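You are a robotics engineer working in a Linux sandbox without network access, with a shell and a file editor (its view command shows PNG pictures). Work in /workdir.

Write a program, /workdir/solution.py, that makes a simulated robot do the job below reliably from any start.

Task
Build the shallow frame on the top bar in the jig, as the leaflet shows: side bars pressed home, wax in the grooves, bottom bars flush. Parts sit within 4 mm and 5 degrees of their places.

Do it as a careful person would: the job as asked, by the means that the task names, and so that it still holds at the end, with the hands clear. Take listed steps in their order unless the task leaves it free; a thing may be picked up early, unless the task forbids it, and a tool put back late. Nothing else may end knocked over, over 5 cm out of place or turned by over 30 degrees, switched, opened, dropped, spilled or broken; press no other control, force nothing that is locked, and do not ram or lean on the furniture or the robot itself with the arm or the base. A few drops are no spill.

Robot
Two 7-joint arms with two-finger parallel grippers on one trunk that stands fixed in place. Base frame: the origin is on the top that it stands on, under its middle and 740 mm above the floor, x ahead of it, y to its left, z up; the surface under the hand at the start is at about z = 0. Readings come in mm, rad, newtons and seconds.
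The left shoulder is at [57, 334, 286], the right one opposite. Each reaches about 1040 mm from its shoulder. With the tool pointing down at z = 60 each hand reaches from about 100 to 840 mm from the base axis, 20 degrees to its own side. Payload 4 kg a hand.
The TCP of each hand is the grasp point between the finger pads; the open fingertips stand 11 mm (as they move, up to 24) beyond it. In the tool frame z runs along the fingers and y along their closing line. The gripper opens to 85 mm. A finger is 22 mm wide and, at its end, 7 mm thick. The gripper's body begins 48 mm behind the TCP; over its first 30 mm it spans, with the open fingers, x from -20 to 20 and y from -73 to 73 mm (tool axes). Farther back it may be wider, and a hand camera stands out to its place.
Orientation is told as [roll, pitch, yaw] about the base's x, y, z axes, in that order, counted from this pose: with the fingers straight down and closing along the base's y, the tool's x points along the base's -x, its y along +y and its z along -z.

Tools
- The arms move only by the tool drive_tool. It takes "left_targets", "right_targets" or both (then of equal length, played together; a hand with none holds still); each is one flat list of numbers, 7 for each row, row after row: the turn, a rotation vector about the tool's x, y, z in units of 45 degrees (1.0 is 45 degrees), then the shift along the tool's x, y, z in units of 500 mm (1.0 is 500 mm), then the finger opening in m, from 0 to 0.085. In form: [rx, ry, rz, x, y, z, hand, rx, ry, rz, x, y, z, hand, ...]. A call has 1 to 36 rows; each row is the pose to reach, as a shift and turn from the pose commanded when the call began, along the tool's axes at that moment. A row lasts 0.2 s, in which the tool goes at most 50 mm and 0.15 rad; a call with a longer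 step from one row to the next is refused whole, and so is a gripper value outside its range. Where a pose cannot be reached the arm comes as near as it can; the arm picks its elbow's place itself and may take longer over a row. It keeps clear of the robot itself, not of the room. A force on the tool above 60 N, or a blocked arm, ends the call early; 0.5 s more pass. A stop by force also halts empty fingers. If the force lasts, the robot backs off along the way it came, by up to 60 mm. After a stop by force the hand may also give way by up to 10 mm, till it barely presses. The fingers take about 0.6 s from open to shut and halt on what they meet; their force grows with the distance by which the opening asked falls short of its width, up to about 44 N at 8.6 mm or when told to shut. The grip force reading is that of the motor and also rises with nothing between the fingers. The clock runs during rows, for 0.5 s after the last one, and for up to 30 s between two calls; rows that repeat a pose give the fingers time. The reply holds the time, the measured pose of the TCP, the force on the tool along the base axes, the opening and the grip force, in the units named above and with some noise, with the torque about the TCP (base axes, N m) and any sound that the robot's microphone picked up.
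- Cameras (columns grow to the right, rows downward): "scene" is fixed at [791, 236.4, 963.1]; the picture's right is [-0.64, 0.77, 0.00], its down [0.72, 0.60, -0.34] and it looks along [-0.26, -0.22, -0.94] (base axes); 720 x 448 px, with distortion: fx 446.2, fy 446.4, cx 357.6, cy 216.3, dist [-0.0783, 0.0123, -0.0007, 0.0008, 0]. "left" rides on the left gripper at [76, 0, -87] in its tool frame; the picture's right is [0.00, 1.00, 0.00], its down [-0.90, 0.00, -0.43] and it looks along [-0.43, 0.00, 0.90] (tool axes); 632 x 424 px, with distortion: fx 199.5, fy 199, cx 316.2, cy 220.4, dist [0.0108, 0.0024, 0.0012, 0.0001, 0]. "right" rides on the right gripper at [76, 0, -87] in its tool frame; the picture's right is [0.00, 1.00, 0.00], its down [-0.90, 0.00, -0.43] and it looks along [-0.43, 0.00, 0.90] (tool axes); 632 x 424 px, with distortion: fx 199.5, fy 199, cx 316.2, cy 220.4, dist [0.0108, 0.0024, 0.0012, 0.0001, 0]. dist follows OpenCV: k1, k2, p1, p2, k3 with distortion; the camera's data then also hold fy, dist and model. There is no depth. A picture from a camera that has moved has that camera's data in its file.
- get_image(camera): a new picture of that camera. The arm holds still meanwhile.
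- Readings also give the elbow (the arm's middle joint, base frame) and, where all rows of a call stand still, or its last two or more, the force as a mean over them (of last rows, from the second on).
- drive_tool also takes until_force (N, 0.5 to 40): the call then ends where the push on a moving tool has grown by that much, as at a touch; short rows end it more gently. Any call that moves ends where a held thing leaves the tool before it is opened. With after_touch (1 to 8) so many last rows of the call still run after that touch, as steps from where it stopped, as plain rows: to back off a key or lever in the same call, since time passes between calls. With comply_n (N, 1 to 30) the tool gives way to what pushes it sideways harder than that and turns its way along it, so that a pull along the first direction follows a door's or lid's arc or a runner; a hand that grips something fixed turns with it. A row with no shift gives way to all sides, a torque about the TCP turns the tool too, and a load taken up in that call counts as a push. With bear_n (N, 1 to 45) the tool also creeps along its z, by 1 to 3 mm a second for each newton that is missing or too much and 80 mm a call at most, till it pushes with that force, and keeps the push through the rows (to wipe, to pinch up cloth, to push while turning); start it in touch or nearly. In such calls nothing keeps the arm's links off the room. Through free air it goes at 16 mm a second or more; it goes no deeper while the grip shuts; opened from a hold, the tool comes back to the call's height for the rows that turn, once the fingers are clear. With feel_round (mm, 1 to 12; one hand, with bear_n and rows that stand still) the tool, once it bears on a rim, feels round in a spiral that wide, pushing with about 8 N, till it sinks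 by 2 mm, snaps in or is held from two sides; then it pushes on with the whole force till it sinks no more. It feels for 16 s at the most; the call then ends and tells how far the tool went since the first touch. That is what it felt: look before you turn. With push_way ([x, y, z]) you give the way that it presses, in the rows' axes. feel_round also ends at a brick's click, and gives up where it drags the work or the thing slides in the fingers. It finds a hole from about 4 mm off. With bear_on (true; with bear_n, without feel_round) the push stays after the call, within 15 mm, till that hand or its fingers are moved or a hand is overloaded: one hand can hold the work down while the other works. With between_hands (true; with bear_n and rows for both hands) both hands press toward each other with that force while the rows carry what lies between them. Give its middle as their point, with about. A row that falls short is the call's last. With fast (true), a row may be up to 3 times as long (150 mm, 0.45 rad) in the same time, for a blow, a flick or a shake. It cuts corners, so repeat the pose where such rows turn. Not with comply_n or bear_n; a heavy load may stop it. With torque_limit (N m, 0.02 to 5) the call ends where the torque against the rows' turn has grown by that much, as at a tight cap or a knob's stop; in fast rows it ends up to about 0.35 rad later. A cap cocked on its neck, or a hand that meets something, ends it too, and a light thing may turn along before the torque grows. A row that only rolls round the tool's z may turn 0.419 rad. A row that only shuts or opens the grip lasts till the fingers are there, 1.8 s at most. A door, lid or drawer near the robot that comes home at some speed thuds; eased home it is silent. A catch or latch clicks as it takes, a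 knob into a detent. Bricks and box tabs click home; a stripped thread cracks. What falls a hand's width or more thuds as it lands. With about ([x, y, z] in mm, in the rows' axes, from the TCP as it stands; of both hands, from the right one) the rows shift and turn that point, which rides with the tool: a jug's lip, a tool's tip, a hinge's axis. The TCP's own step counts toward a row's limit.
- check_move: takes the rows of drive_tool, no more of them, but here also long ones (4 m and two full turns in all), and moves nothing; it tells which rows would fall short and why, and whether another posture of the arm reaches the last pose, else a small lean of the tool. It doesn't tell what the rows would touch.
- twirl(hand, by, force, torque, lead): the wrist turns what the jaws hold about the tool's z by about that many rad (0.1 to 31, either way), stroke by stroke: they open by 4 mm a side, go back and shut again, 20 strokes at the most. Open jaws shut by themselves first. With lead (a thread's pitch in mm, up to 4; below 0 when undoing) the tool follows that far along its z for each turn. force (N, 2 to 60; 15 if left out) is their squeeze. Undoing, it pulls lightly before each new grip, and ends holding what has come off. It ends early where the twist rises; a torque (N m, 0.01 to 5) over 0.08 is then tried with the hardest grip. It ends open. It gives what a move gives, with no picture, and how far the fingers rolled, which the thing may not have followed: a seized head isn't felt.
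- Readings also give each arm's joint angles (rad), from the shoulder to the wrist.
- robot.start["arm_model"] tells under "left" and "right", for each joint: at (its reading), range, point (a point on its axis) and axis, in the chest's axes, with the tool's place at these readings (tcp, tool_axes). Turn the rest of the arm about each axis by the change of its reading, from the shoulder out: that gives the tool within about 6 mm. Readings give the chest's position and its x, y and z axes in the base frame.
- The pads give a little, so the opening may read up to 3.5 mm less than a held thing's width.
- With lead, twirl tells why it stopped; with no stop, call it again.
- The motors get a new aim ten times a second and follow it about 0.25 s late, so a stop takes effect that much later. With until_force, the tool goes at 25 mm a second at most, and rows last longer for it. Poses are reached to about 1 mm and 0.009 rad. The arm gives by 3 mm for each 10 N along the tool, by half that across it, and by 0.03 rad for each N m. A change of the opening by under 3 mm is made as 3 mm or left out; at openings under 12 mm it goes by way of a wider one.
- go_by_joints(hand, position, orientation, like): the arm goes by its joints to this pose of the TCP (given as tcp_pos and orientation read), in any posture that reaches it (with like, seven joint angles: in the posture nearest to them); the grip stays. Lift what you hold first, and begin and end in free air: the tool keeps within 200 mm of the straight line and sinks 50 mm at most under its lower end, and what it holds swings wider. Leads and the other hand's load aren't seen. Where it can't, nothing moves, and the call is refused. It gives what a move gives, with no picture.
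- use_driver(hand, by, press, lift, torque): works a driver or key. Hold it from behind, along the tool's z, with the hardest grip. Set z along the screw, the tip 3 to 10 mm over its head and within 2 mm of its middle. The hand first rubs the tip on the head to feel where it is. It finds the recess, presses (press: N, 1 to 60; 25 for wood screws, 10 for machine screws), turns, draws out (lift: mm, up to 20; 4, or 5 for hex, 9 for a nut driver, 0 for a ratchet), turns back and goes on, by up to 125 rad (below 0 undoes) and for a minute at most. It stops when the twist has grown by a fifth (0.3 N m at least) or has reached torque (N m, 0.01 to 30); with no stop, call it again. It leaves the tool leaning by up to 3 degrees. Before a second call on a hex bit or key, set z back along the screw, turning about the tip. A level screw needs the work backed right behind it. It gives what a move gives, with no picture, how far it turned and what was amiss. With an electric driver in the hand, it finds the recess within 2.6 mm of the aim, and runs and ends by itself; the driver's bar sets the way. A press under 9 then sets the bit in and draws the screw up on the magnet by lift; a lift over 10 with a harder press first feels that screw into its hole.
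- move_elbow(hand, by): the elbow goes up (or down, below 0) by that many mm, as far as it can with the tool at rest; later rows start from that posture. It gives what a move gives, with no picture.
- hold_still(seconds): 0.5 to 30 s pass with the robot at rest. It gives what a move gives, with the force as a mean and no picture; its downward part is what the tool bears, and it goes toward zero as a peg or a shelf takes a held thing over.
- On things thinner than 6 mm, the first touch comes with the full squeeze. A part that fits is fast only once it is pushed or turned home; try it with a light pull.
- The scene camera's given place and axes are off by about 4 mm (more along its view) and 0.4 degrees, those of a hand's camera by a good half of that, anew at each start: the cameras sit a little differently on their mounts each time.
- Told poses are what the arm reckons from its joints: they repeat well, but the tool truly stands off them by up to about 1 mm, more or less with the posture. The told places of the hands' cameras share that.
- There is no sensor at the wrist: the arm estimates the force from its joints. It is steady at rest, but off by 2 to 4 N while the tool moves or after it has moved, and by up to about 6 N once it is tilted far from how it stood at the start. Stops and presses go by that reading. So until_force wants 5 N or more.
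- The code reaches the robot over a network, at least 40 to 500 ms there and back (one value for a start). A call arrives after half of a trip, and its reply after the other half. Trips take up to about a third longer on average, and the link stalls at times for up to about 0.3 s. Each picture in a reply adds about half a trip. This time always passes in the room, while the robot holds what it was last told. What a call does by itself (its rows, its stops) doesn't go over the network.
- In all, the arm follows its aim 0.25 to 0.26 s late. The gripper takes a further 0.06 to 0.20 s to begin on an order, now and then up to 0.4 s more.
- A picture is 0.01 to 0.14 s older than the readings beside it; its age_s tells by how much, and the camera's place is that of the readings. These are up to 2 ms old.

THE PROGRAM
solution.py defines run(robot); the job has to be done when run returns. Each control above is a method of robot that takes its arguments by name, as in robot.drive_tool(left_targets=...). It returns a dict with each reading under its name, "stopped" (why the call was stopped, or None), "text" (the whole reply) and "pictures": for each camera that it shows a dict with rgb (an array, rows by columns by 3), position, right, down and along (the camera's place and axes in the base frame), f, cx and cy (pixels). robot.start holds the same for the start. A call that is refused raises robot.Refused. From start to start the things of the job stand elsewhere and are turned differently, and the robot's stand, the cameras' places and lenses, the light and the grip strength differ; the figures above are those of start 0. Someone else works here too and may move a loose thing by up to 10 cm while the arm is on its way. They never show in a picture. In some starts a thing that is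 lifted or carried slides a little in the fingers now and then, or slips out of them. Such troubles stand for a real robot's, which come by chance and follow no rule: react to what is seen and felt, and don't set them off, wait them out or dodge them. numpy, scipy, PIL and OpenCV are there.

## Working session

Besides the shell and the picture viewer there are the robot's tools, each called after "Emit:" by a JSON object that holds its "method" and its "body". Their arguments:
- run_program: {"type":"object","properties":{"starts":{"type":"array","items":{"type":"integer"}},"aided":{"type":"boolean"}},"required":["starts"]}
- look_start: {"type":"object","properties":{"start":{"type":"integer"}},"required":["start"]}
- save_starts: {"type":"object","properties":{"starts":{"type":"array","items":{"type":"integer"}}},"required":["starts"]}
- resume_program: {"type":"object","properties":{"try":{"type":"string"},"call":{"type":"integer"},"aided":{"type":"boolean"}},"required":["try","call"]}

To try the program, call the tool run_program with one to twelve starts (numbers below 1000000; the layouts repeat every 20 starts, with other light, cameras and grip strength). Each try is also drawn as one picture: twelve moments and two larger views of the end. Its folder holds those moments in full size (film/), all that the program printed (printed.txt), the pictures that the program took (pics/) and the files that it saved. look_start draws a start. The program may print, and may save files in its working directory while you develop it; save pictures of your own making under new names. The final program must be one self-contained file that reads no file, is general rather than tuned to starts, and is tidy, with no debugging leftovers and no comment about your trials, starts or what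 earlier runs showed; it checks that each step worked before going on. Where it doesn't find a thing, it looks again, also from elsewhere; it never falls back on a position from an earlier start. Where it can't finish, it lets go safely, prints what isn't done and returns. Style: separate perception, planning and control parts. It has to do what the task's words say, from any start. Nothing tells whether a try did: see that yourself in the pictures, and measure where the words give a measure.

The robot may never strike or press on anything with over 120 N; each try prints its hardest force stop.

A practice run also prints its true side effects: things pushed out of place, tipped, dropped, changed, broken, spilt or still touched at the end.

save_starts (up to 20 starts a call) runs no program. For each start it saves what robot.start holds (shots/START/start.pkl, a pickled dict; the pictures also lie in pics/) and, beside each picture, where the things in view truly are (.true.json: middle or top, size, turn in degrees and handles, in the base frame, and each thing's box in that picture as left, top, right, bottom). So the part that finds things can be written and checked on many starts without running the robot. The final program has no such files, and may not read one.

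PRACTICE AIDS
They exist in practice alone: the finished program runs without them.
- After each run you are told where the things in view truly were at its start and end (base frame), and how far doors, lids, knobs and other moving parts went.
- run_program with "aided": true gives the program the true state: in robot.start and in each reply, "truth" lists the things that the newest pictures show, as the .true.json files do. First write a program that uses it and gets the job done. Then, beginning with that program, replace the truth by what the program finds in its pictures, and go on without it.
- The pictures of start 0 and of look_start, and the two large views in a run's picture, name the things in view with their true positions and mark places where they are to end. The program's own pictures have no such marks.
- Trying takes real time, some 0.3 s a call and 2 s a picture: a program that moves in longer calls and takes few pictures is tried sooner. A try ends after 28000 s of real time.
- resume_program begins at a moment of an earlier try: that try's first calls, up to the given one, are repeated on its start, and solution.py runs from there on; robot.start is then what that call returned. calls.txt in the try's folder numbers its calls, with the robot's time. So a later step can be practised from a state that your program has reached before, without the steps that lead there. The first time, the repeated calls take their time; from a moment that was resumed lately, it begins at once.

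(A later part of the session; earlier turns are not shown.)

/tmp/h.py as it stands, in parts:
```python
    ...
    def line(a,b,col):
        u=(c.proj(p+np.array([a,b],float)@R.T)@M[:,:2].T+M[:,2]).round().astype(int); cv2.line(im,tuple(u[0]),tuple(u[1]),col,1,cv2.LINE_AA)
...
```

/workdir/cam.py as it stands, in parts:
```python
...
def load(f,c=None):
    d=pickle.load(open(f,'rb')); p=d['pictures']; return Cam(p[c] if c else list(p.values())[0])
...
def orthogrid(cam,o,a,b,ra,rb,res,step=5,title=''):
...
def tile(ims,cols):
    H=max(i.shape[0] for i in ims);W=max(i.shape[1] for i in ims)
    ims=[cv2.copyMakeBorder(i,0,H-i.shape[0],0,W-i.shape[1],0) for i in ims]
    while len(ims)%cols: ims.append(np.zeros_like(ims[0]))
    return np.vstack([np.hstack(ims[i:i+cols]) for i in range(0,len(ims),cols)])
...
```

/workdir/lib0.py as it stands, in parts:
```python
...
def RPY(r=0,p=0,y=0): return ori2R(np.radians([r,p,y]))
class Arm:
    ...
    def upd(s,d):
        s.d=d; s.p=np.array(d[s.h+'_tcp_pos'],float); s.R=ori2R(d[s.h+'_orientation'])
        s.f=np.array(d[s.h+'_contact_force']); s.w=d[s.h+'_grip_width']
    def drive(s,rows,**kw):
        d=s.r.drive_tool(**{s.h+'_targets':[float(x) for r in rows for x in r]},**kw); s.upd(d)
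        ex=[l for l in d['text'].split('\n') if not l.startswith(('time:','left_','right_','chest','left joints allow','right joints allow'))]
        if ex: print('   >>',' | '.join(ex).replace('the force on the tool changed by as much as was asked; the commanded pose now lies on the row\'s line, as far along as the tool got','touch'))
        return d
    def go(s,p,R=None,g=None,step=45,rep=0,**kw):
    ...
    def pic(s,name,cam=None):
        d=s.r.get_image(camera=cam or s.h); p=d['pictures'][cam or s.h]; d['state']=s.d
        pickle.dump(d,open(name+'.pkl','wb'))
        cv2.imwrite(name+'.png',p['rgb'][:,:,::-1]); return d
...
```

Emit:
{"method": "run_program", "body": {"starts": [9], "aided": true}}

```text
start 9: the program ran to its end; ended at 53 s after 23 calls; force stops 0; side effects: none; picture: runs/019_start9/film.png
truly, at the start (base frame, mm): wax foundation sheet middle [580.0, -37.0, 70.0], turned 180.0 degrees; frame bottom bar middle [606.0, 155.0, 12.0], turned -168.0 degrees; frame bottom bar middle [580.0, 77.0, 18.0], turned 180.0 degrees; frame side bar middle [815.0, -35.0, 78.0], turned -90.0 degrees; frame side bar middle [345.0, -35.0, 78.0], turned -90.0 degrees; leaflet middle [524.0, -262.0, 133.0], turned -172.0 degrees; frame top bar middle [580.0, 32.0, 23.0], turned 180.0 degrees
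truly, at the end (base frame, mm): wax foundation sheet middle [580.0, -37.0, 70.0], turned 180.0 degrees; frame bottom bar middle [606.0, 155.0, 12.0], turned -168.0 degrees; frame bottom bar middle [580.0, 77.0, 18.0], turned 180.0 degrees; frame side bar middle [815.0, -35.0, 78.0], turned -90.0 degrees; frame side bar middle [345.0, -35.0, 78.0], turned -90.0 degrees; frame top bar middle [580.0, 32.0, 23.0], turned 180.0 degrees; leaflet middle [524.0, -262.0, 133.0], turned -172.0 degrees
r0 0.0 [ 497.4 -220.4  255.9] [-0.33  0.54 -0.92  1.53  0.44  1.29  2.5 ] [ 258. -406.  649.]
r1 2.2 [ 497.2 -220.2  256.1] [ 0.1   0.39 -0.21  1.54  0.09  1.21  2.82] [ 220. -320.  675.]
]
right_elbow: [220.1, -320.0, 674.9]
right hand out of reach, approached as far as the arm can: row 1
chest position: [0.1, 0.0, 285.7]
chest axes: [[1.0, 0.0, 0.0], [0.0, 1.0, 0.0], [0.0, 0.0, 1.0]]
r2 3.4 [ 496.1 -220.3  350.4] [ 0.09  0.34 -0.23  1.31  0.08  1.49  2.83] [ 200. -323.  683.]
r3 4.9 [ 500.8 -189.7  340.6] [-0.32  0.36 -0.5   1.44 -0.27  1.32  3.06] [ 197. -382.  680.]
direct 21.6 [400.5 100.3 380.3] [-0.33  0.32 -1.41  1.55 -2.59 -1.42 -1.11] [178. 381. 687.]
 24.0 [ 7.496e+02 -3.000e-01  2.296e+02] [ 0.25  1.02 -0.92  0.87 -1.97 -1.21 -1.  ] [406. 250. 512.]
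 25.9 [519.6  32.4 259.7] [ 0.07  0.75 -1.12  1.34 -2.31 -1.38 -1.18] [343. 320. 597.]
 29.1 [380.1  30.3 260.2] [-0.39  0.98 -1.81  1.85 -2.22 -1.17  0.04] [375. 475. 525.]
 30.1 [3.444e+02 3.000e-01 1.999e+02] [-0.28  0.98 -1.67  2.   -2.08 -0.98 -0.16] [389. 438. 525.]
 33.4 [519.9  59.7 300. ] [-0.04  0.57 -1.17  1.57 -2.19 -1.22 -1.31] [281. 347. 644.]
 35.2 [753.1  32.2 199.7] [ 0.18  1.06 -0.96  0.85 -2.   -1.24 -0.92] [421. 271. 494.]
 36.2 [780.  -10.1 219.9] [ 0.27  1.06 -0.89  0.85 -1.88 -1.13 -1.04] [412. 239. 497.]
 38.3 [520.4  60.7 299.5] [-0.53  0.69 -1.54  1.82 -2.11 -0.82 -0.56] [282. 473. 614.]
 40.3 [406.5  31.8 259.3] [-0.52  1.07 -1.8   1.89 -2.21 -1.    0.15] [372. 521. 495.]
 41.3 [406.2  31.5 170.2] [-0.49  1.16 -1.62  2.02 -2.01 -0.82  0.08] [392. 522. 460.]
 42.4 [406.9  32.7 260.1] [-0.52  1.06 -1.8   1.89 -2.21 -1.    0.15] [370. 522. 497.]
 45.6 [580.4  31.4 260.1] [ 0.18  0.93 -1.04  0.88 -2.38 -1.64 -0.9 ] [389. 280. 543.]
 46.6 [580.  -20.1 200. ] [ 0.28  1.02 -1.    0.86 -2.34 -1.56 -0.97] [405. 240. 510.]
 48.4 [579.7 165.4 200.2] [-0.18  0.86 -1.03  1.28 -2.41 -1.39 -1.09] [370. 394. 563.]
 50.2 [580.  165.2  59.3] [-0.2   1.09 -1.03  1.44 -2.17 -1.17 -0.71] [421. 410. 486.]
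 51.6 [580.1 120.1 100.5] [-0.42  1.14 -1.21  1.5  -2.37 -0.94 -0.78] [402. 494. 468.]
 53.0 [579.3 120.5 260. ] [-0.06  0.86 -1.1   1.09 -2.4  -1.57 -0.85] [373. 359. 566.]
```

View /workdir/runs/019_start9/film.png

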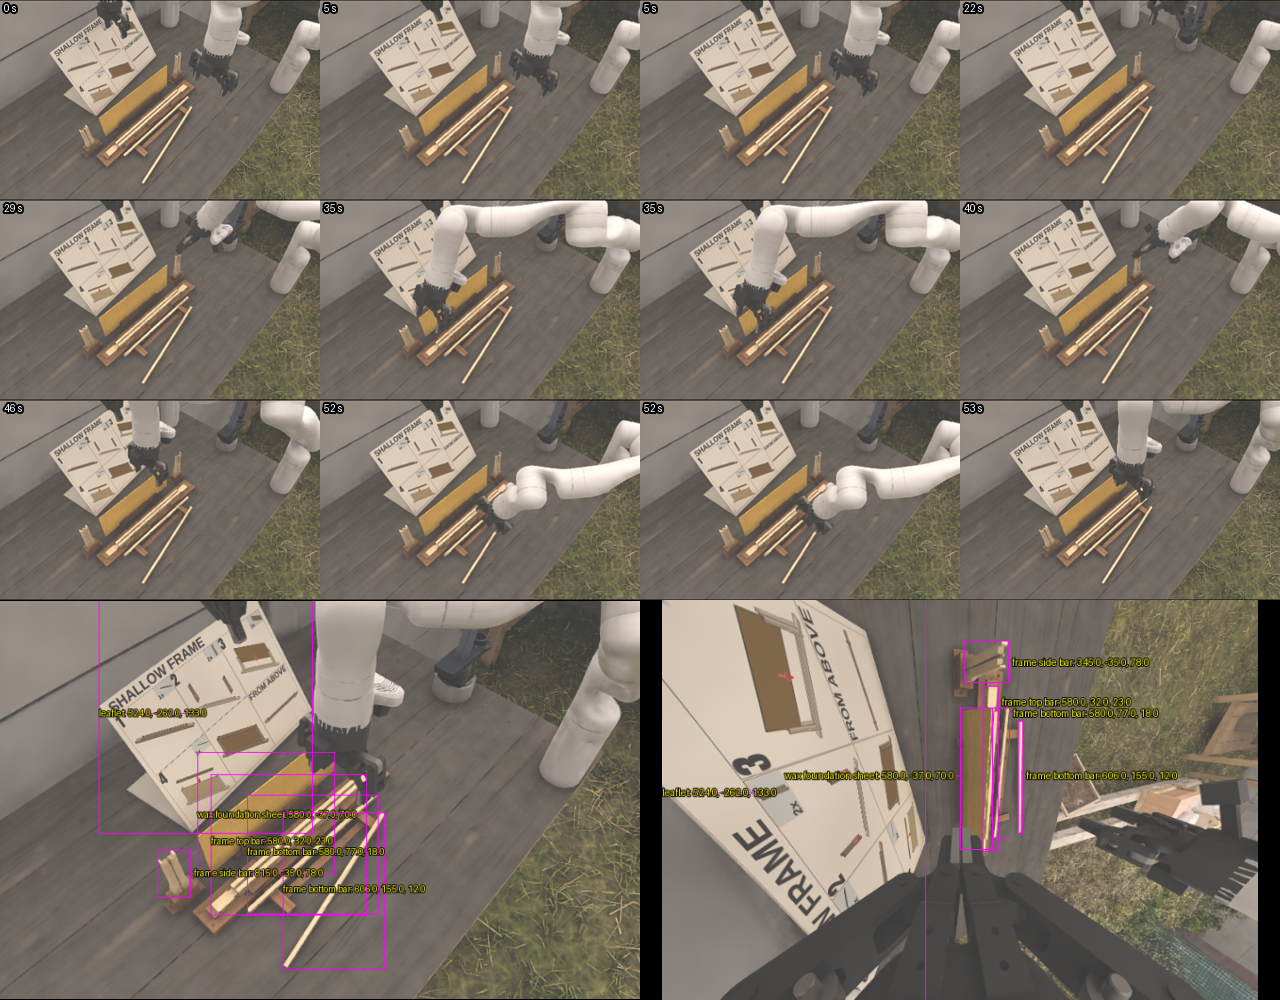

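```bash
cd /workdir && python - <<'E'
import pickle,glob
for f in ['11_far_h24','19_near_h24']:
    d=pickle.load(open('runs/018_start4/%s.pkl'%f,'rb')); s=d['state']; print(f,s['time'],s['left_tcp_pos'],d['taken'])
E
awk '$2>27 && $2<36' runs/018_start4/calls.txt
cat > body.py <<'E'
def run(robot):
    L=Arm(robot,'left'); L.g=0; L.cR=RPY(0,-25,0); L.cp=L.p.round()
    def T():
        t=min([t for t in L.d['truth'] if 'side' in t['name']],key=lambda t:np.linalg.norm(t['centre']-L.p)); return t['foot_top_z'][0],t['tilt']
    def tops():
        return [t['centre'] for t in L.d['truth'] if 'top' in t['name']]
    robot.get_image(camera='scene')
    g=np.array([753.5,32]); z=L.p[2]
    for dx,dy in [(0,0),(0,1),(0,-1),(1,0),(-1,0),(0,2),(0,-2),(2,0),(0,3),(0,-3),(-2,0),(3,0),(0,0)]:
        p=np.r_[g+[dx,dy],z-3]; L.go(p); L.go(L.cp+(p-L.p)*[1,1,0])
        L.go(L.cp-[0,0,9],until_force=5,step=2); a=L.p[:2]-g; f1=T()
        if f1[0]<29: L.go(L.cp-[0,0,7],until_force=5,step=2)
        print((dx,dy),a.round(1),(L.p[:2]-g).round(1),f1,T(),L.f,tops())
        L.go(L.cp*[1,1,0]+[0,0,z],step=5)
E
sed -i "s/        if ex: print('   >>'/        ex=[l for l in ex if 'as much as' not in l]\n        if ex: print('   >>'/" lib0.py; cat lib0.py body.py > solution.py
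```

```text
11_far_h24 33.5 [753.1, 32.6, 146.6] 
19_near_h24 73.2 [406.7, 31.9, 154.9] 
26 29.4 s drive_tool
27 30.4 s drive_tool
28 30.5 s get_image
29 31.3 s drive_tool
30 32.0 s drive_tool
31 33.5 s drive_tool
32 33.6 s get_image
33 34.4 s drive_tool
34 35.1 s drive_tool
35 35.9 s drive_tool
```

Emit:
{"method": "resume_program", "body": {"try": "runs/018_start4", "call": 32, "aided": true}}

```text
start 4: the program ran to its end; ended at 106 s after 64 calls; force stops 0; side effects: sf side1 is still touched; picture: runs/020_start4/film.png
truly, at the start (base frame, mm): wax foundation sheet middle [580.0, -37.0, 70.0], turned 180.0 degrees; frame bottom bar middle [533.0, 152.0, 4.0], turned -173.0 degrees; frame bottom bar middle [580.0, 77.0, 18.0], turned 180.0 degrees; frame side bar middle [815.0, -35.0, 78.0], turned -90.0 degrees; frame side bar middle [345.0, -35.0, 78.0], turned -90.0 degrees; leaflet middle [471.0, -268.0, 133.0], turned -169.0 degrees; frame top bar middle [580.0, 32.0, 23.0], turned 180.0 degrees
truly, at the end (base frame, mm): wax foundation sheet middle [580.0, -37.0, 70.0], turned 180.0 degrees; frame bottom bar middle [533.0, 152.0, 4.0], turned -173.0 degrees; frame bottom bar middle [580.0, 77.0, 18.0], turned 180.0 degrees; frame side bar middle [815.0, -35.0, 78.0], turned -90.0 degrees; frame side bar middle [753.0, 30.0, 108.0], turned 0.0 degrees; frame top bar middle [580.0, 32.0, 23.0], turned 180.0 degrees; leaflet middle [471.0, -268.0, 133.0], turned -169.0 degrees
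(0, 0) [-0.4  0.3] [-0.2  0.5] (25.0, 0) (18.0, 0) [-0.8 -1.  -0.4] [[580.0, 32.0, 23.0]]
(0, 1) [-0.6  0.3] [-0.4  0.4] (25.0, 0) (18.0, 0) [-0.4 -1.9  0. ] [[580.0, 32.0, 23.0]]
(0, -1) [ 0.5 -0.5] [0.6 0.1] (25.0, 0) (18.0, 0) [-0.5 -0.9 -0.8] [[580.0, 32.0, 23.0]]
(1, 0) [ 1.5 -0.5] [ 1.5 -0.3] (25.0, 0) (24.0, 0) [-1.3 -1.8 -1.5] [[580.0, 32.0, 23.0]]
(-1, 0) [-1.2  0.1] [-1.2  0.1] (32.0, 0) (32.0, 0) [-1.6 -0.9 -0.3] [[580.0, 32.0, 23.0]]
(0, 2) [-0.4  1.8] [-0.6  1.4] (25.0, 0) (19.0, 0) [ 0.9 -3.2 -0.9] [[580.0, 32.0, 23.0]]
(0, -2) [ 0.7 -2.2] [ 0.7 -2.4] (25.0, 0) (24.0, 0) [-0.1  0.2  0.5] [[580.0, 32.0, 23.0]]
(2, 0) [2.2 0. ] [ 2.3 -0.3] (25.0, 0) (24.0, 0) [-0.5  0.  -0.8] [[580.0, 32.0, 23.0]]
(0, 3) [0.1 3.5] [0.1 3. ] (25.0, 0) (24.0, 0) [-0.4 -0.1 -1.4] [[580.0, 32.0, 23.0]]
(0, -3) [-0.1 -3.3] [ 0.2 -3.4] (25.0, 0) (24.0, 0) [ 0.7 -0.2 -0.4] [[580.0, 32.0, 23.0]]
(-2, 0) [-1.4 -0.4] [-1.4 -0.4] (32.0, 0) (32.0, 0) [ 0.9 -0.2 -0.2] [[580.0, 32.0, 23.0]]
(3, 0) [3.  0.2] [2.8 0.1] (26.0, 0) (24.0, 0) [ 0.6 -1.5 -0.7] [[580.0, 32.0, 23.0]]
(0, 0) [-0.5 -0.4] [-0.5 -0.4] (25.0, 0) (22.0, 0) [ 0.6  0.7 -1.5] [[580.0, 32.0, 23.0]]
```

```bash
cd /workdir && python - <<'E'
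from cam import *
r='runs/018_start4/'
ims=[]
c=load(r+'04_vmid.pkl')
ims.append(orthogrid(c,[580,32,14],[1,0,0],[0,1,0],(-275,40),(-100,110),0.25,10,'z14 vmid'))
cv2.imwrite('v/a.png',tile(ims,1))
c=load(r+'05_vnear.pkl')
cv2.imwrite('v/b.png',orthogrid(c,[580,32,14],[1,0,0],[0,1,0],(-275,40),(-100,110),0.25,10,'z14 vnear'))
print(c.c, load(r+'04_vmid.pkl').c)
E
```

```text
[379.5 127.  276.9] [443.8  31.7 315.9]
```

View /workdir/v/a.png

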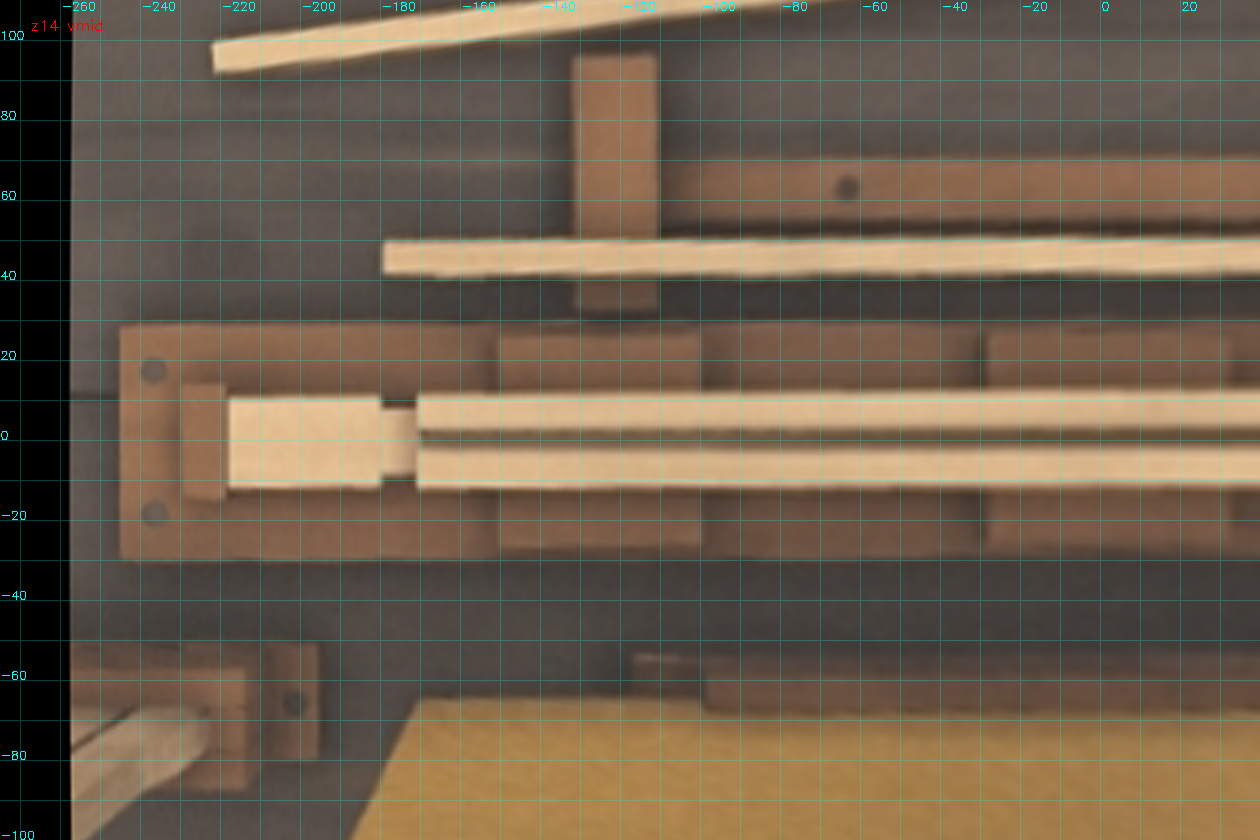

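View /workdir/v/b.png

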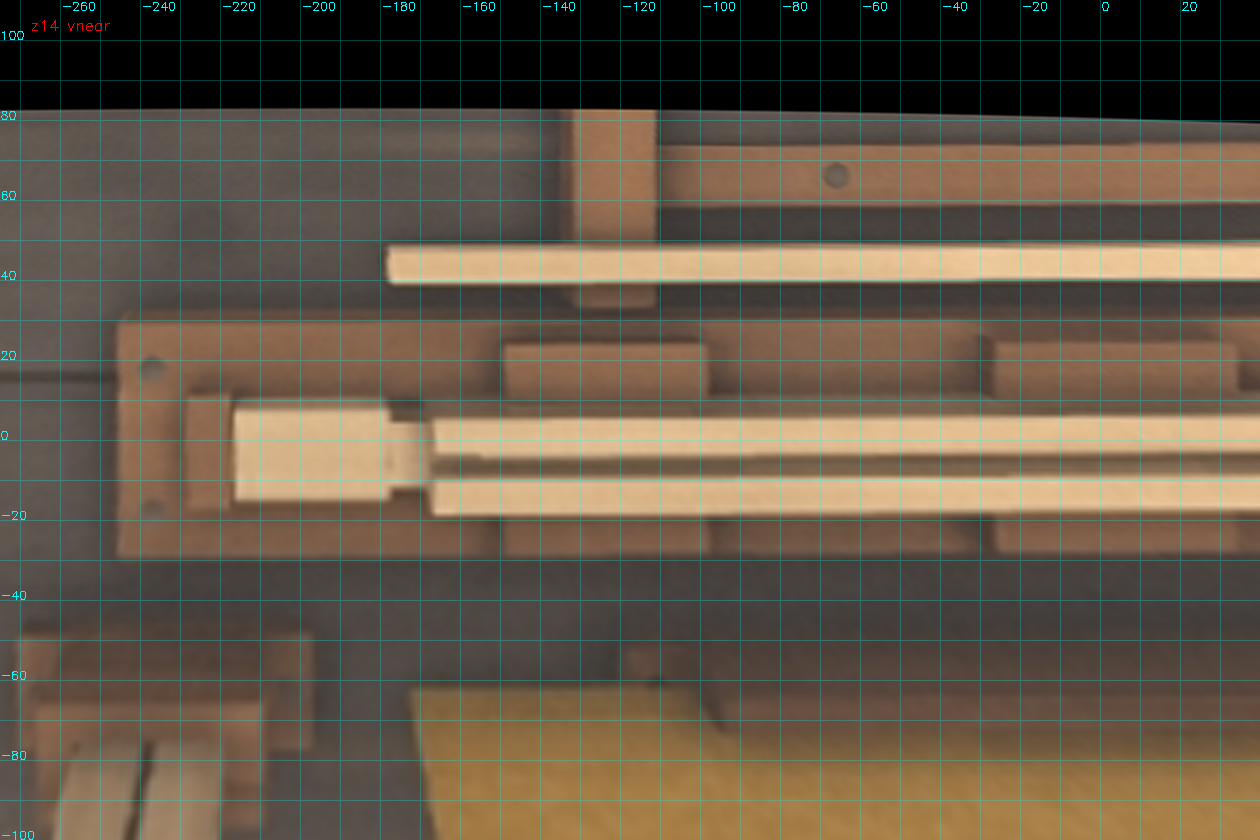

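```bash
cd /workdir/src && cat > a_geometry.py <<'E'
"""Builds a shallow beehive frame on the top bar that lies in the jig.

Parts: geometry, the model of the kit, perception, planning, control, the job.
Lengths are in mm; angles are in degrees unless a name says otherwise.
"""
import itertools

import cv2
import numpy as np
from scipy.spatial.transform import Rotation


# ======================================================================
# Geometry
# ======================================================================

X, Y, Z = np.eye(3)


def turn(axis, degrees):
    """Rotation matrix about a unit axis."""
    return Rotation.from_rotvec(np.radians(degrees) * np.asarray(axis, float)).as_matrix()


def turn_vector(matrix):
    """Rotation vector of a matrix, in degrees."""
    return np.degrees(Rotation.from_matrix(matrix).as_rotvec())


def unit(vectors):
    return vectors / np.linalg.norm(vectors, axis=-1, keepdims=True)


class Pose:
    """A rigid transform. `a @ b` chains two of them, `a(points)` maps points."""

    def __init__(self, p=(0, 0, 0), R=None):
        self.p = np.array(p, float)
        self.R = np.eye(3) if R is None else np.array(R, float)

    def __call__(self, points):
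        return np.asarray(points, float) @ self.R.T + self.p

    def __matmul__(self, other):
        return Pose(self(other.p), self.R @ other.R)

    @property
    def inv(self):
        return Pose(-self.R.T @ self.p, self.R.T)

    def moved(self, shift):
        """The same pose shifted along the outer axes."""
        return Pose(self.p + shift, self.R)

    def ahead(self, distance):
        """The same pose shifted along its own z."""
        return self.moved(self.R[:, 2] * distance)


class Shape:
    """A union of convex blocks, each with eight corners and a colour."""

    BITS = np.array(list(itertools.product((0, 1), repeat=3)))
    EDGES = np.array([(a, b) for a, b in itertools.combinations(range(8), 2) if a ^ b in (1, 2, 4)])

    def __init__(self, blocks):
        self.corners = np.array([corners for corners, _ in blocks], float)
        self.colours = np.array([colour for _, colour in blocks], float)
        normals, offsets = [], []
        for axis, side in itertools.product(range(3), (0, 1)):
            face = self.corners[:, self.BITS[:, axis] == side]
            normal = unit(np.cross(face[:, 3] - face[:, 0], face[:, 2] - face[:, 1]))
            outward = face.mean(1) - self.corners.mean(1)
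            normal *= np.sign((normal * outward).sum(1, keepdims=True))
            normals.append(normal)
            offsets.append((normal * face.mean(1)).sum(1))
        self.normals, self.offsets = np.stack(normals, 1), np.stack(offsets, 1)

    def cast(self, origin, rays):
        """First hit of each ray: distance (inf for none), block number and face normal."""
        distance = np.full(len(rays), np.inf)
        number, normal = np.zeros(len(rays), int), np.zeros((len(rays), 3))
        for i, (normals, offsets) in enumerate(zip(self.normals, self.offsets)):
            slope = normals @ rays.T + 1e-12
            t = (offsets - normals @ origin)[:, None] / slope
            entry = np.where(slope < 0, t, -np.inf)
            near, far = entry.max(0), np.where(slope > 0, t, np.inf).min(0)
            hit = np.flatnonzero((near < far) & (near > 0) & (near < distance))
            distance[hit], number[hit] = near[hit], i
            normal[hit] = normals[entry[:, hit].argmax(0)]
        return distance, number, normal


def block(colour, x, y, z, x_top=None, y_top=None):
    """An upright block; its top may have other bounds than its bottom."""
    xs, ys = (x, x_top or x), (y, y_top or y)
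    return np.array([(xs[k][i], ys[k][j], z[k]) for i, j, k in Shape.BITS], float), colour


def mirrored(axis, blocks):
    """The blocks together with their mirror images."""
    return blocks + [(corners * (1 - 2 * axis), colour) for corners, colour in blocks]


def placed(pose, blocks):
    return [(pose(corners), colour) for corners, colour in blocks]


def span(half):
    return -half, half

E
cat > b_kit.py <<'E'

# ======================================================================
# Model of the kit and of the gripper
# ======================================================================
# The kit's frame has its origin on the table under the middle of the jig,
# x along the top bar, away from the robot, and the wax rack on its -y side.

PINE, GROOVE = (235, 205, 160), (125, 105, 78)
WAX, BROWN, GREY = (250, 195, 85), (158, 112, 85), (104, 100, 100)
UNKNOWN = (np.nan,) * 3

JIG_TOP, LUG_TOP, BODY_TOP = 14.0, 24.0, 32.0
NECK_X = 173.5
SIDE_LENGTH, SIDE_WIDTH, SIDE_THICKNESS = 140.0, 28.0, 9.0
FRAME_TOP = JIG_TOP + SIDE_LENGTH
WAX_LENGTH, WAX_HEIGHT, WAX_THICKNESS, WAX_HOME = 343.0, 124.0, 2.0, 26.0
BAR_LENGTH, BAR_WIDTH, SLOT_Y = 356.0, 8.0, 6.0

HOLDERS = {end: Pose((235 * end, -67, 8), turn(Z, 90)) for end in (-1, 1)}
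NECKS = {end: Pose((NECK_X * end, 0, JIG_TOP)) for end in (-1, 1)}
RACK = Pose((0, -68, 8))
WAX_PLACE = Pose((0, 0, WAX_HOME))
SLOTS = {side: Pose((0, SLOT_Y * side, FRAME_TOP - BAR_WIDTH / 2)) for side in (-1, 1)}

JIG_BLOCKS = (
    [block(BROWN, span(246), span(30), (0, JIG_TOP)),
     block(BROWN, span(111), (56, 72), (0, 5)),
     block(BROWN, span(120), (-82, -54), (0, 8))]
    + mirrored(Y, [block(BROWN, span(30), (11.5, 26), (JIG_TOP, 21))]
               + mirrored(X, [block(BROWN, (100, 150), (11.5, 26), (JIG_TOP, 21))]))
    + mirrored(X, [block(BROWN, (216.5, 228), span(14), (JIG_TOP, 21)),
                   block(BROWN, (111, 133), (32, 96), (0, JIG_TOP)),
                   block(BROWN, (199, 271), (-82, -52), (0, 8)),
                   block(BROWN, (210, 260), (-80, -54), (8, 35))])
    + placed(RACK, mirrored(Y, [block(BROWN, span(100), (1.7, 9), (0, 27))])))

TOP_BLOCKS = (
    [block(PINE, span(168.7), span(11), (JIG_TOP, WAX_HOME - 0.2)),
     block(GROOVE, span(168.7), span(2), (WAX_HOME - 0.2, WAX_HOME))]
    + mirrored(Y, [block(PINE, span(168.7), (2, 11), (WAX_HOME - 0.2, BODY_TOP))])
    + mirrored(X, [block(PINE, (168.7, 178.3), span(8), (JIG_TOP, LUG_TOP)),
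                   block(PINE, (178.3, 216), span(11), (JIG_TOP, LUG_TOP))]))

SIDE_BLOCKS = (
    [block(PINE, span(4.5), span(8.2), (10, 12)),
     block(GROOVE, span(1.2), span(1.5), (12, SIDE_LENGTH))]
    + mirrored(Y, [block(PINE, span(4.5), (9.5, 17), (0, 3), y_top=(8.2, 17)),
                   block(PINE, span(4.5), (8.2, 17), (3, 12)),
                   block(PINE, span(4.5), (1.5, 17), (12, 44)),
                   block(PINE, span(4.5), (1.5, 17), (44, 60), y_top=(1.5, 14)),
                   block(PINE, span(4.5), (1.5, 14), (60, 132)),
                   block(PINE, span(4.5), (10.2, 14), (132, SIDE_LENGTH))]))

WAX_BLOCKS = [block(WAX, span(WAX_LENGTH / 2), span(WAX_THICKNESS / 2), (0, WAX_HEIGHT))]
BAR_BLOCKS = [block(PINE, span(BAR_LENGTH / 2), span(BAR_WIDTH / 2), span(BAR_WIDTH / 2))]

JIG, TOP_BAR, SIDE_BAR = Shape(JIG_BLOCKS), Shape(TOP_BLOCKS), Shape(SIDE_BLOCKS)
WAX_SHEET, BOTTOM_BAR = Shape(WAX_BLOCKS), Shape(BAR_BLOCKS)

FINGERTIP = 24.0


def gripper_shape(opening):
    """A generous outline of the gripper in the tool frame: it hides what lies behind it."""
    inner = opening / 2
    tip = np.interp(opening, (20, 50, 85), (FINGERTIP, 21, 11)) + 1.5
    return Shape([block(UNKNOWN, span(40), span(48), (-200, -48))] + mirrored(Y, [
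        block(UNKNOWN, span(12), (inner, inner + 17), (tip - 24, tip), y_top=(inner, inner + 10)),
        block(UNKNOWN, span(20), (min(inner, 10), 75), (-75, tip - 40),
              x_top=span(16), y_top=(inner, inner + 34)),
        block(UNKNOWN, span(15), (inner, inner + 26), (tip - 40, tip - 24), y_top=(inner, inner + 17))]))

E
cat > c_fit.py <<'E'

# ======================================================================
# Perception: fitting models to the edges in pictures
# ======================================================================

OPPONENT = np.array([[0.58, 0.58, 0.58], [1.1, 0.0, -1.1], [-0.7, 1.4, -0.7]])
PROFILE_STEP = 0.3
TEMPLATE = (np.arange(8) - 3.5) * 2 * PROFILE_STEP


class Estimate:
    """A pose that a fit may change, within `sigma`: mm along and degrees about its own axes."""

    def __init__(self, pose, sigma=(0,) * 6, shape=None, pivot=(0, 0, 0)):
        self.prior, self.shape, self.pivot = pose, shape, np.array(pivot, float)
        self.sigma = np.array(sigma, float) * np.repeat((1, np.pi / 180), 3)
        self.delta = np.zeros(6)
        self.expected = self.matched = 0.0

    @property
    def pose(self):
        R = Rotation.from_rotvec(self.delta[3:]).as_matrix()
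        return self.prior @ Pose(self.delta[:3] + self.pivot - R @ self.pivot, R)

    @property
    def free(self):
        return self.sigma.any()

    @property
    def support(self):
        """The share of its visible edges that the last fit found in the pictures."""
        return self.matched / max(self.expected, 1.0)

    def jacobian(self, points):
        """How points that ride with this pose move per unit of each of its six parameters."""
        pose = self.pose
        lever = points - pose(self.pivot)
        axes = pose.R.T
        shifts = np.broadcast_to(axes, (len(points), 3, 3))
        return np.concatenate([shifts, np.cross(axes, lever[:, None])], 1)


class View:
    """A picture, its camera, and the grippers that may stand in the way."""

    def __init__(self, picture, mount, grippers, slack=(0,) * 6):
        self.rgb = np.asarray(picture["rgb"])
        self.image = cv2.GaussianBlur(self.rgb.astype(np.float32), (0, 0), 0.6) @ OPPONENT.T.astype(np.float32)
        axes = np.array([picture["right"], picture["down"], picture["along"]], float).T
        self.told = Pose(picture["position"], Rotation.from_matrix(axes).as_matrix())
        self.focal = np.array([picture["f"], picture.get("fy", picture["f"])], float)
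        self.centre = np.array([picture["cx"], picture["cy"]], float)
        self.dist = np.array(picture.get("dist", np.zeros(5)), float)
        self.size = np.array(self.rgb.shape[1::-1])
        self.mount, self.grippers = mount, grippers
        self.slack = Estimate(Pose(), slack)

    @property
    def camera(self):
        return self.told @ self.mount.pose @ self.slack.pose

    def project(self, points):
        """Pixel places of points; those behind the camera or far aside land outside the picture."""
        local = self.camera.inv(points)
        xy = np.clip(local[..., :2] / np.maximum(local[..., 2:], 1e-3), -2.2, 2.2)
        x, y = xy[..., 0], xy[..., 1]
        k1, k2, p1, p2, k3 = self.dist
        r2 = x * x + y * y
        radial = 1 + r2 * (k1 + r2 * (k2 + r2 * k3))
        bent = np.stack([x * radial + 2 * p1 * x * y + p2 * (r2 + 2 * x * x),
                         y * radial + 2 * p2 * x * y + p1 * (r2 + 2 * y * y)], -1)
        return np.where(local[..., 2:] > 5, bent * self.focal + self.centre, -1e3)

    def rays(self, pixels):
        flat = ((pixels - self.centre) / self.focal).reshape(-1, 1, 2)
        xy = cv2.undistortPoints(flat, np.eye(3), self.dist).reshape(-1, 2)
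        return unit(np.c_[xy, np.ones(len(xy))]) @ self.camera.R.T

    def inside(self, pixels, margin=0):
        return ((pixels >= margin) & (pixels <= self.size - 1 - margin)).all(-1)

    def render(self, pixels, things):
        """What the model shows at these pixels: colour, distance, thing number and block number."""
        origin, rays = self.camera.p, self.rays(pixels)
        distance = np.where(rays[:, 2] < -0.05, origin[2] / np.maximum(-rays[:, 2], 0.05), 1e4)
        colour = np.tile(np.array(GREY, float), (len(rays), 1))
        owner, number = np.full(len(rays), -1), np.zeros(len(rays), int)
        for i, thing in enumerate(list(things) + self.grippers):
            pose = thing.pose
            reach, hit_block, normal = thing.shape.cast(pose.inv(origin), rays @ pose.R)
            hit = reach < distance
            shade = np.interp(normal[hit] @ pose.R[2], (-1, 0, 0.3, 1), (0.4, 0.66, 0.85, 1))
            colour[hit] = thing.shape.colours[hit_block[hit]] * shade[:, None]
            distance[hit], owner[hit], number[hit] = reach[hit], i, hit_block[hit]
        shape = pixels.shape[:-1]
        return colour.reshape(shape + (3,)), distance.reshape(shape), owner.reshape(shape), number.reshape(shape)


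class EdgeSamples:
    """Points on the edges of a thing that a view should show, with the colour steps across them."""

    SPACING = 4.0

    def __init__(self, view, things, index):
        self.view, self.thing = view, things[index]
        self._spread()
        if len(self.local):
            self._keep_visible(things, index)
        if len(self.local):
            self._predict_steps(things)

    def _keep(self, mask):
        for name in ("local", "tangent", "edge"):
            setattr(self, name, getattr(self, name)[mask])

    def _spread(self):
        ends = self.thing.shape.corners[:, Shape.EDGES].reshape(-1, 2, 3)
        world = self.thing.pose(ends)
        length = np.linalg.norm(ends[:, 1] - ends[:, 0], axis=1)
        depth = np.maximum(self.view.camera.inv(world)[..., 2].mean(1), 80)
        count = np.clip(np.ceil(length * self.view.focal[0] / depth / self.SPACING), 2, 40).astype(int)
        self.edge = np.repeat(np.arange(len(ends)), count)
        share = np.concatenate([(np.arange(n) + 1) / (n + 1) for n in count])[:, None]
        along = (ends[:, 1] - ends[:, 0])[self.edge]
        self.local, self.tangent = ends[self.edge, 0] + share * along, unit(along)
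        _, pixels, _, scale = self.locate()
        self._keep(self.view.inside(pixels, 6) & (scale * length[self.edge] > 3))

    def _keep_visible(self, things, index):
        world, pixels, across, _ = self.locate()
        sides = pixels[:, None] + across[:, None] * np.array([-0.15, 0.15])[:, None]
        colour, distance, owner, number = self.view.render(sides, things)
        gap = distance - np.linalg.norm(world - self.view.camera.p, axis=1)[:, None]
        own = (owner == index) & (number == (self.edge // len(Shape.EDGES))[:, None]) & (abs(gap) < 2)
        with np.errstate(invalid="ignore"):
            contrast = np.linalg.norm(colour[:, 1] - colour[:, 0], axis=1) > 15
        self._keep(own.any(1) & (gap > -2).all(1) & contrast)

    def _predict_steps(self, things):
        _, pixels, across, _ = self.locate()
        colour = self.view.render(pixels[:, None] + across[:, None] * TEMPLATE[:, None], things)[0]
        steps = np.diff(colour @ OPPONENT.T, axis=1)
        known = np.isfinite(steps).all((1, 2))
        self._keep(known)
        self.steps = steps[known]
        self.weight = np.minimum(1, 6 / np.bincount(self.edge, minlength=1)[self.edge]) ** 0.6

    def locate(self):
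        """World points, their pixels, the unit normals of the edges there, and pixels per mm along them."""
        pose = self.thing.pose
        world = pose(self.local)
        pixels = self.view.project(world)
        along = self.view.project(pose(self.local + 0.1 * self.tangent)) - pixels
        scale = np.linalg.norm(along, axis=1) + 1e-9
        return world, pixels, along[:, ::-1] * (1, -1) / scale[:, None], 10 * scale

    def match(self, radius):
        """Offset to the best edge in the picture within the radius, its strength, and the expected one."""
        _, pixels, across, _ = self.locate()
        half = int(np.ceil(radius / PROFILE_STEP))
        offsets = np.arange(-half - 8, half + 9) * PROFILE_STEP
        profile = 0
        for aside in (-1.0, 0.0, 1.0):
            start = pixels + aside * across[:, ::-1] * (1, -1)
            at = (start[:, None] + across[:, None] * offsets[:, None]).astype(np.float32)
            profile = profile + cv2.remap(self.view.image, at, None, cv2.INTER_CUBIC,
                                          borderMode=cv2.BORDER_REPLICATE) / 3
        slope = (profile[:, 4:] - profile[:, :-4]) * 2.2
        expected = np.linalg.norm(self.steps, axis=(1, 2))
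        response = sum(np.einsum("nkc,nc->nk", slope[:, 2 * j:2 * j + 2 * half + 1], self.steps[:, j])
                       for j in range(self.steps.shape[1])) / expected[:, None]
        left, mid, right = response[:, :-2], response[:, 1:-1], response[:, 2:]
        shifts = np.arange(1 - half, half) * PROFILE_STEP
        merit = np.where((mid > left) & (mid >= right), mid, 0) * np.exp(-(shifts / radius) ** 2)
        rows, best = np.arange(len(mid)), merit.argmax(1)
        left, mid, right = left[rows, best], mid[rows, best], right[rows, best]
        fine = np.clip(0.5 * (right - left) / np.maximum(2 * mid - left - right, 1e-6), -1, 1)
        return shifts[best] + fine * PROFILE_STEP, np.where(merit[rows, best] > 0, mid, 0), expected

    def jacobians(self):
        """Pixels across the edge per unit of each parameter, for every estimate that bears on it."""
        world, pixels, across, _ = self.locate()
        moved = self.view.project(world[:, None] + 0.05 * np.eye(3)) - pixels[:, None]
        gradient = np.einsum("nak,nk->na", moved, across) / 0.05
        camera = Estimate(self.view.camera).jacobian(world)
        seen = -np.einsum("npa,na->np", camera, gradient)
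        own = np.einsum("npa,na->np", self.thing.jacobian(world), gradient)
        return (self.thing, own), (self.view.mount, seen), (self.view.slack, seen)


def fit(views, things, scenery=(), radii=(5, 3, 2, 1.5)):
    """Moves the free estimates till the edges of the things lie on those in the pictures."""
    world = list(things) + list(scenery)
    candidates = list(things) + [view.slack for view in views] + [view.mount for view in views]
    free = [estimate for estimate in dict.fromkeys(candidates) if estimate.free]
    column = {estimate: 6 * i for i, estimate in enumerate(free)}
    sigma = np.concatenate([estimate.sigma for estimate in free] + [np.zeros(0)])
    for stage, radius in enumerate(radii):
        if stage in (0, 2):
            groups = [EdgeSamples(view, world, i) for view in views for i in range(len(things))]
            groups = [group for group in groups if len(group.local)]
        for thing in things:
            thing.expected = thing.matched = 0.0
        if not groups:
            return
        blocks, offsets, weights = [], [], []
        for group in groups:
            offset, strength, expected = group.match(radius)
            found = strength > np.maximum(0.15 * expected, 5)
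            trust = group.weight * np.minimum(expected / 100, 1)
            group.thing.expected += trust.sum()
            group.thing.matched += (trust * found * np.exp(-(offset / 0.8) ** 4)).sum()
            rows = np.zeros((len(offset), len(sigma)))
            for estimate, jacobian in group.jacobians():
                if estimate in column:
                    rows[:, column[estimate]:column[estimate] + 6] = jacobian
            noise = 0.2 + 10 / np.maximum(np.minimum(strength, expected), 1)
            blocks.append(rows * sigma)
            offsets.append(offset)
            weights.append(found * group.weight / noise ** 2)
        if free:
            scaled = np.concatenate([estimate.delta for estimate in free]) / np.maximum(sigma, 1e-12)
            step = robust_step(np.vstack(blocks), np.concatenate(offsets), np.concatenate(weights), scaled, radius)
            for estimate in free:
                estimate.delta = estimate.delta + (step * sigma)[column[estimate]:column[estimate] + 6]
    return groups


def robust_step(rows, offsets, weights, state, radius):
    """Least-squares step under a unit Gaussian prior that lets go of outliers bit by bit."""
    step = np.zeros(len(state))
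    for scale in np.geomspace(radius, 0.5, 8):
        weighted = rows.T * (weights / (1 + ((offsets - rows @ step) / scale) ** 2) ** 2)
        step = np.linalg.solve(weighted @ rows + np.eye(len(state)), weighted @ offsets - state)
    return step

E
cd /workdir && cat > dev.py <<'E'
import pickle,glob,time,os
_src=''.join(open(f).read() for f in sorted(glob.glob('/workdir/src/[a-z]_*.py')))
exec(compile(_src,'all','exec'))
np.set_printoptions(precision=2,suppress=True,linewidth=170)
R0_=np.diag([-1.,1.,-1.])
def toolpose(s,h): return Pose(s[h+'_tcp_pos'],Rotation.from_euler('xyz',s[h+'_orientation']).as_matrix()@R0_)
def ld(run,name):
    f=sorted(glob.glob('/workdir/runs/%s/*%s.pkl'%(run,name)))[0]; return pickle.load(open(f,'rb'))
def mkview(d,mount,slack=(0,)*6,hands=('left',)):
    p=list(d['pictures'].values())[0]; s=d['state']
    v=View(p,mount,[Estimate(toolpose(s,h),shape=gripper_shape(s[h+'_grip_width'])) for h in hands],slack); v.state=s; v.truth=d.get('truth'); return v
def overlay(view,things,scenery=(),crop=None,sc=3,radius=1.5,title=''):
    x0,y0,x1,y1=crop or (0,0,*view.size)
    im=cv2.resize(np.ascontiguousarray(view.rgb[y0:y1,x0:x1,::-1]),None,fx=sc,fy=sc,interpolation=cv2.INTER_CUBIC)
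    w=list(things)+list(scenery)
    for i in range(len(things)):
        g=EdgeSamples(view,w,i)
        if not len(g.local): continue
        _,px,ac,_=g.locate(); off,st,ex=g.match(radius)
        for p,a,o,s,e in zip(px,ac,off,st,ex):
            q=((p-[x0,y0]+0.5)*sc-0.5); ok=s>max(0.15*e,5); t=a[::-1]*[1,-1]*sc*0.8
            col=(0,0,255) if not ok else (0,255,0) if abs(o)<0.35 else (0,255,255) if abs(o)<0.7 else (255,0,255)
            cv2.line(im,tuple(int(v) for v in np.round((q-t)*16)),tuple(int(v) for v in np.round((q+t)*16)),col,1,cv2.LINE_AA,4)
    cv2.putText(im,title,(4,16),0,0.5,(255,255,0)); return im
def maskim(view):
    u,v=np.meshgrid(np.arange(0,view.size[0],2.),np.arange(0,view.size[1],2.)); c=view.render(np.stack([u,v],-1),[])[0]
    m=cv2.resize(np.isnan(c[...,0]).astype(np.uint8),tuple(int(x) for x in view.size)); im=np.clip(view.rgb[:,:,::-1]*1.6,0,255).astype(np.uint8).copy()
    cv2.drawContours(im,cv2.findContours(m,cv2.RETR_LIST,cv2.CHAIN_APPROX_NONE)[0],-1,(0,255,0),1); return im
def tile(ims,cols):
    H=max(i.shape[0] for i in ims);W=max(i.shape[1] for i in ims)
    ims=[cv2.copyMakeBorder(i,0,H-i.shape[0],0,W-i.shape[1],0) for i in ims]
    while len(ims)%cols: ims.append(np.zeros_like(ims[0]))
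    return np.vstack([np.hstack(ims[i:i+cols]) for i in range(0,len(ims),cols)])
def show(e): return np.r_[e.pose.p,turn_vector(e.pose.R)]
def tr(truth,n): return [t for t in truth if n in t['name']]
def barpose(t):
    return Pose(t['centre'],turn(Z,(t['yaw']+90)%180-90))
E
cat > t1.py <<'E'
from dev import *
for run in ['018_start%d'%i for i in (1,2,3,4,5,6,7,8,9,12)]:
    mount=Estimate(Pose(),(2,2,2,.3,.3,.3))
    vs=[mkview(ld(run,n),mount,(.3,.3,.3,.02,.02,.02)) for n in ('over','vfar','vmid','vnear','pre1')]
    K=Pose(tr(vs[0].truth,'top bar')[0]['centre'])@Pose((0,0,-23))
    top=Estimate(K,(5,5,0,0,0,1),TOP_BAR); jig=Estimate(K,shape=JIG)
    sides=[Estimate(K@HOLDERS[e],(2,2,0,1,1,1),SIDE_BAR) for e in (-1,1)]
    wax=Estimate(K@RACK,(3,1,0,1.5,0,.3),WAX_SHEET)
    bars=[Estimate(barpose(t),shape=BOTTOM_BAR) for t in tr(vs[0].truth,'bottom')]
    t=time.time(); th=[top,wax]+sides; fit(vs,th,[jig]+bars)
    print(run,'%.1fs'%(time.time()-t),'mount',show(mount),'top',show(top)[[0,1,5]],'sup',np.array([x.support for x in th]))
    print('      wax',show(wax),'sides',sides[0].pose([0,0,140]),sides[1].pose([0,0,140]))
    if run=='018_start4':
        cv2.imwrite('v/a.png',tile([overlay(vs[1],th+[jig],bars,(180,0,440,260)),overlay(vs[3],th+[jig],bars,(220,20,480,280)),overlay(vs[2],th+[jig],bars,(180,0,440,260)),overlay(vs[4],th+[jig],bars,(220,20,480,280))],2))
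        cv2.imwrite('v/b.png',tile([maskim(mkview(ld(run,n),mount)) for n in ('over','pre1','far_h24','near_h24','preb0','wax_h')],2))
E
python t1.py
```

```text
018_start1 0.4s mount [ 1.78 -0.77 -1.6  -0.04  0.19 -0.39] top [579.6   31.31  -0.04] sup [0.84 0.94 0.7  0.81]
      wax [579.63 -35.77   8.     1.26   0.    -0.06] sides [345.04 -34.62 147.99] [813.72 -35.52 147.98]all:353: RuntimeWarning: invalid value encountered in divide
all:304: RuntimeWarning: invalid value encountered in cast
Traceback (most recent call last):
  File "/workdir/t1.py", line 10, in <module>
    t=time.time(); th=[top,wax]+sides; fit(vs,th,[jig]+bars)
                                       ~~~^^^^^^^^^^^^^^^^^^
  File "all", line 383, in fit
  File "all", line 289, in __init__
  File "all", line 305, in _spread
ValueError: repeats may not contain negative values.
```

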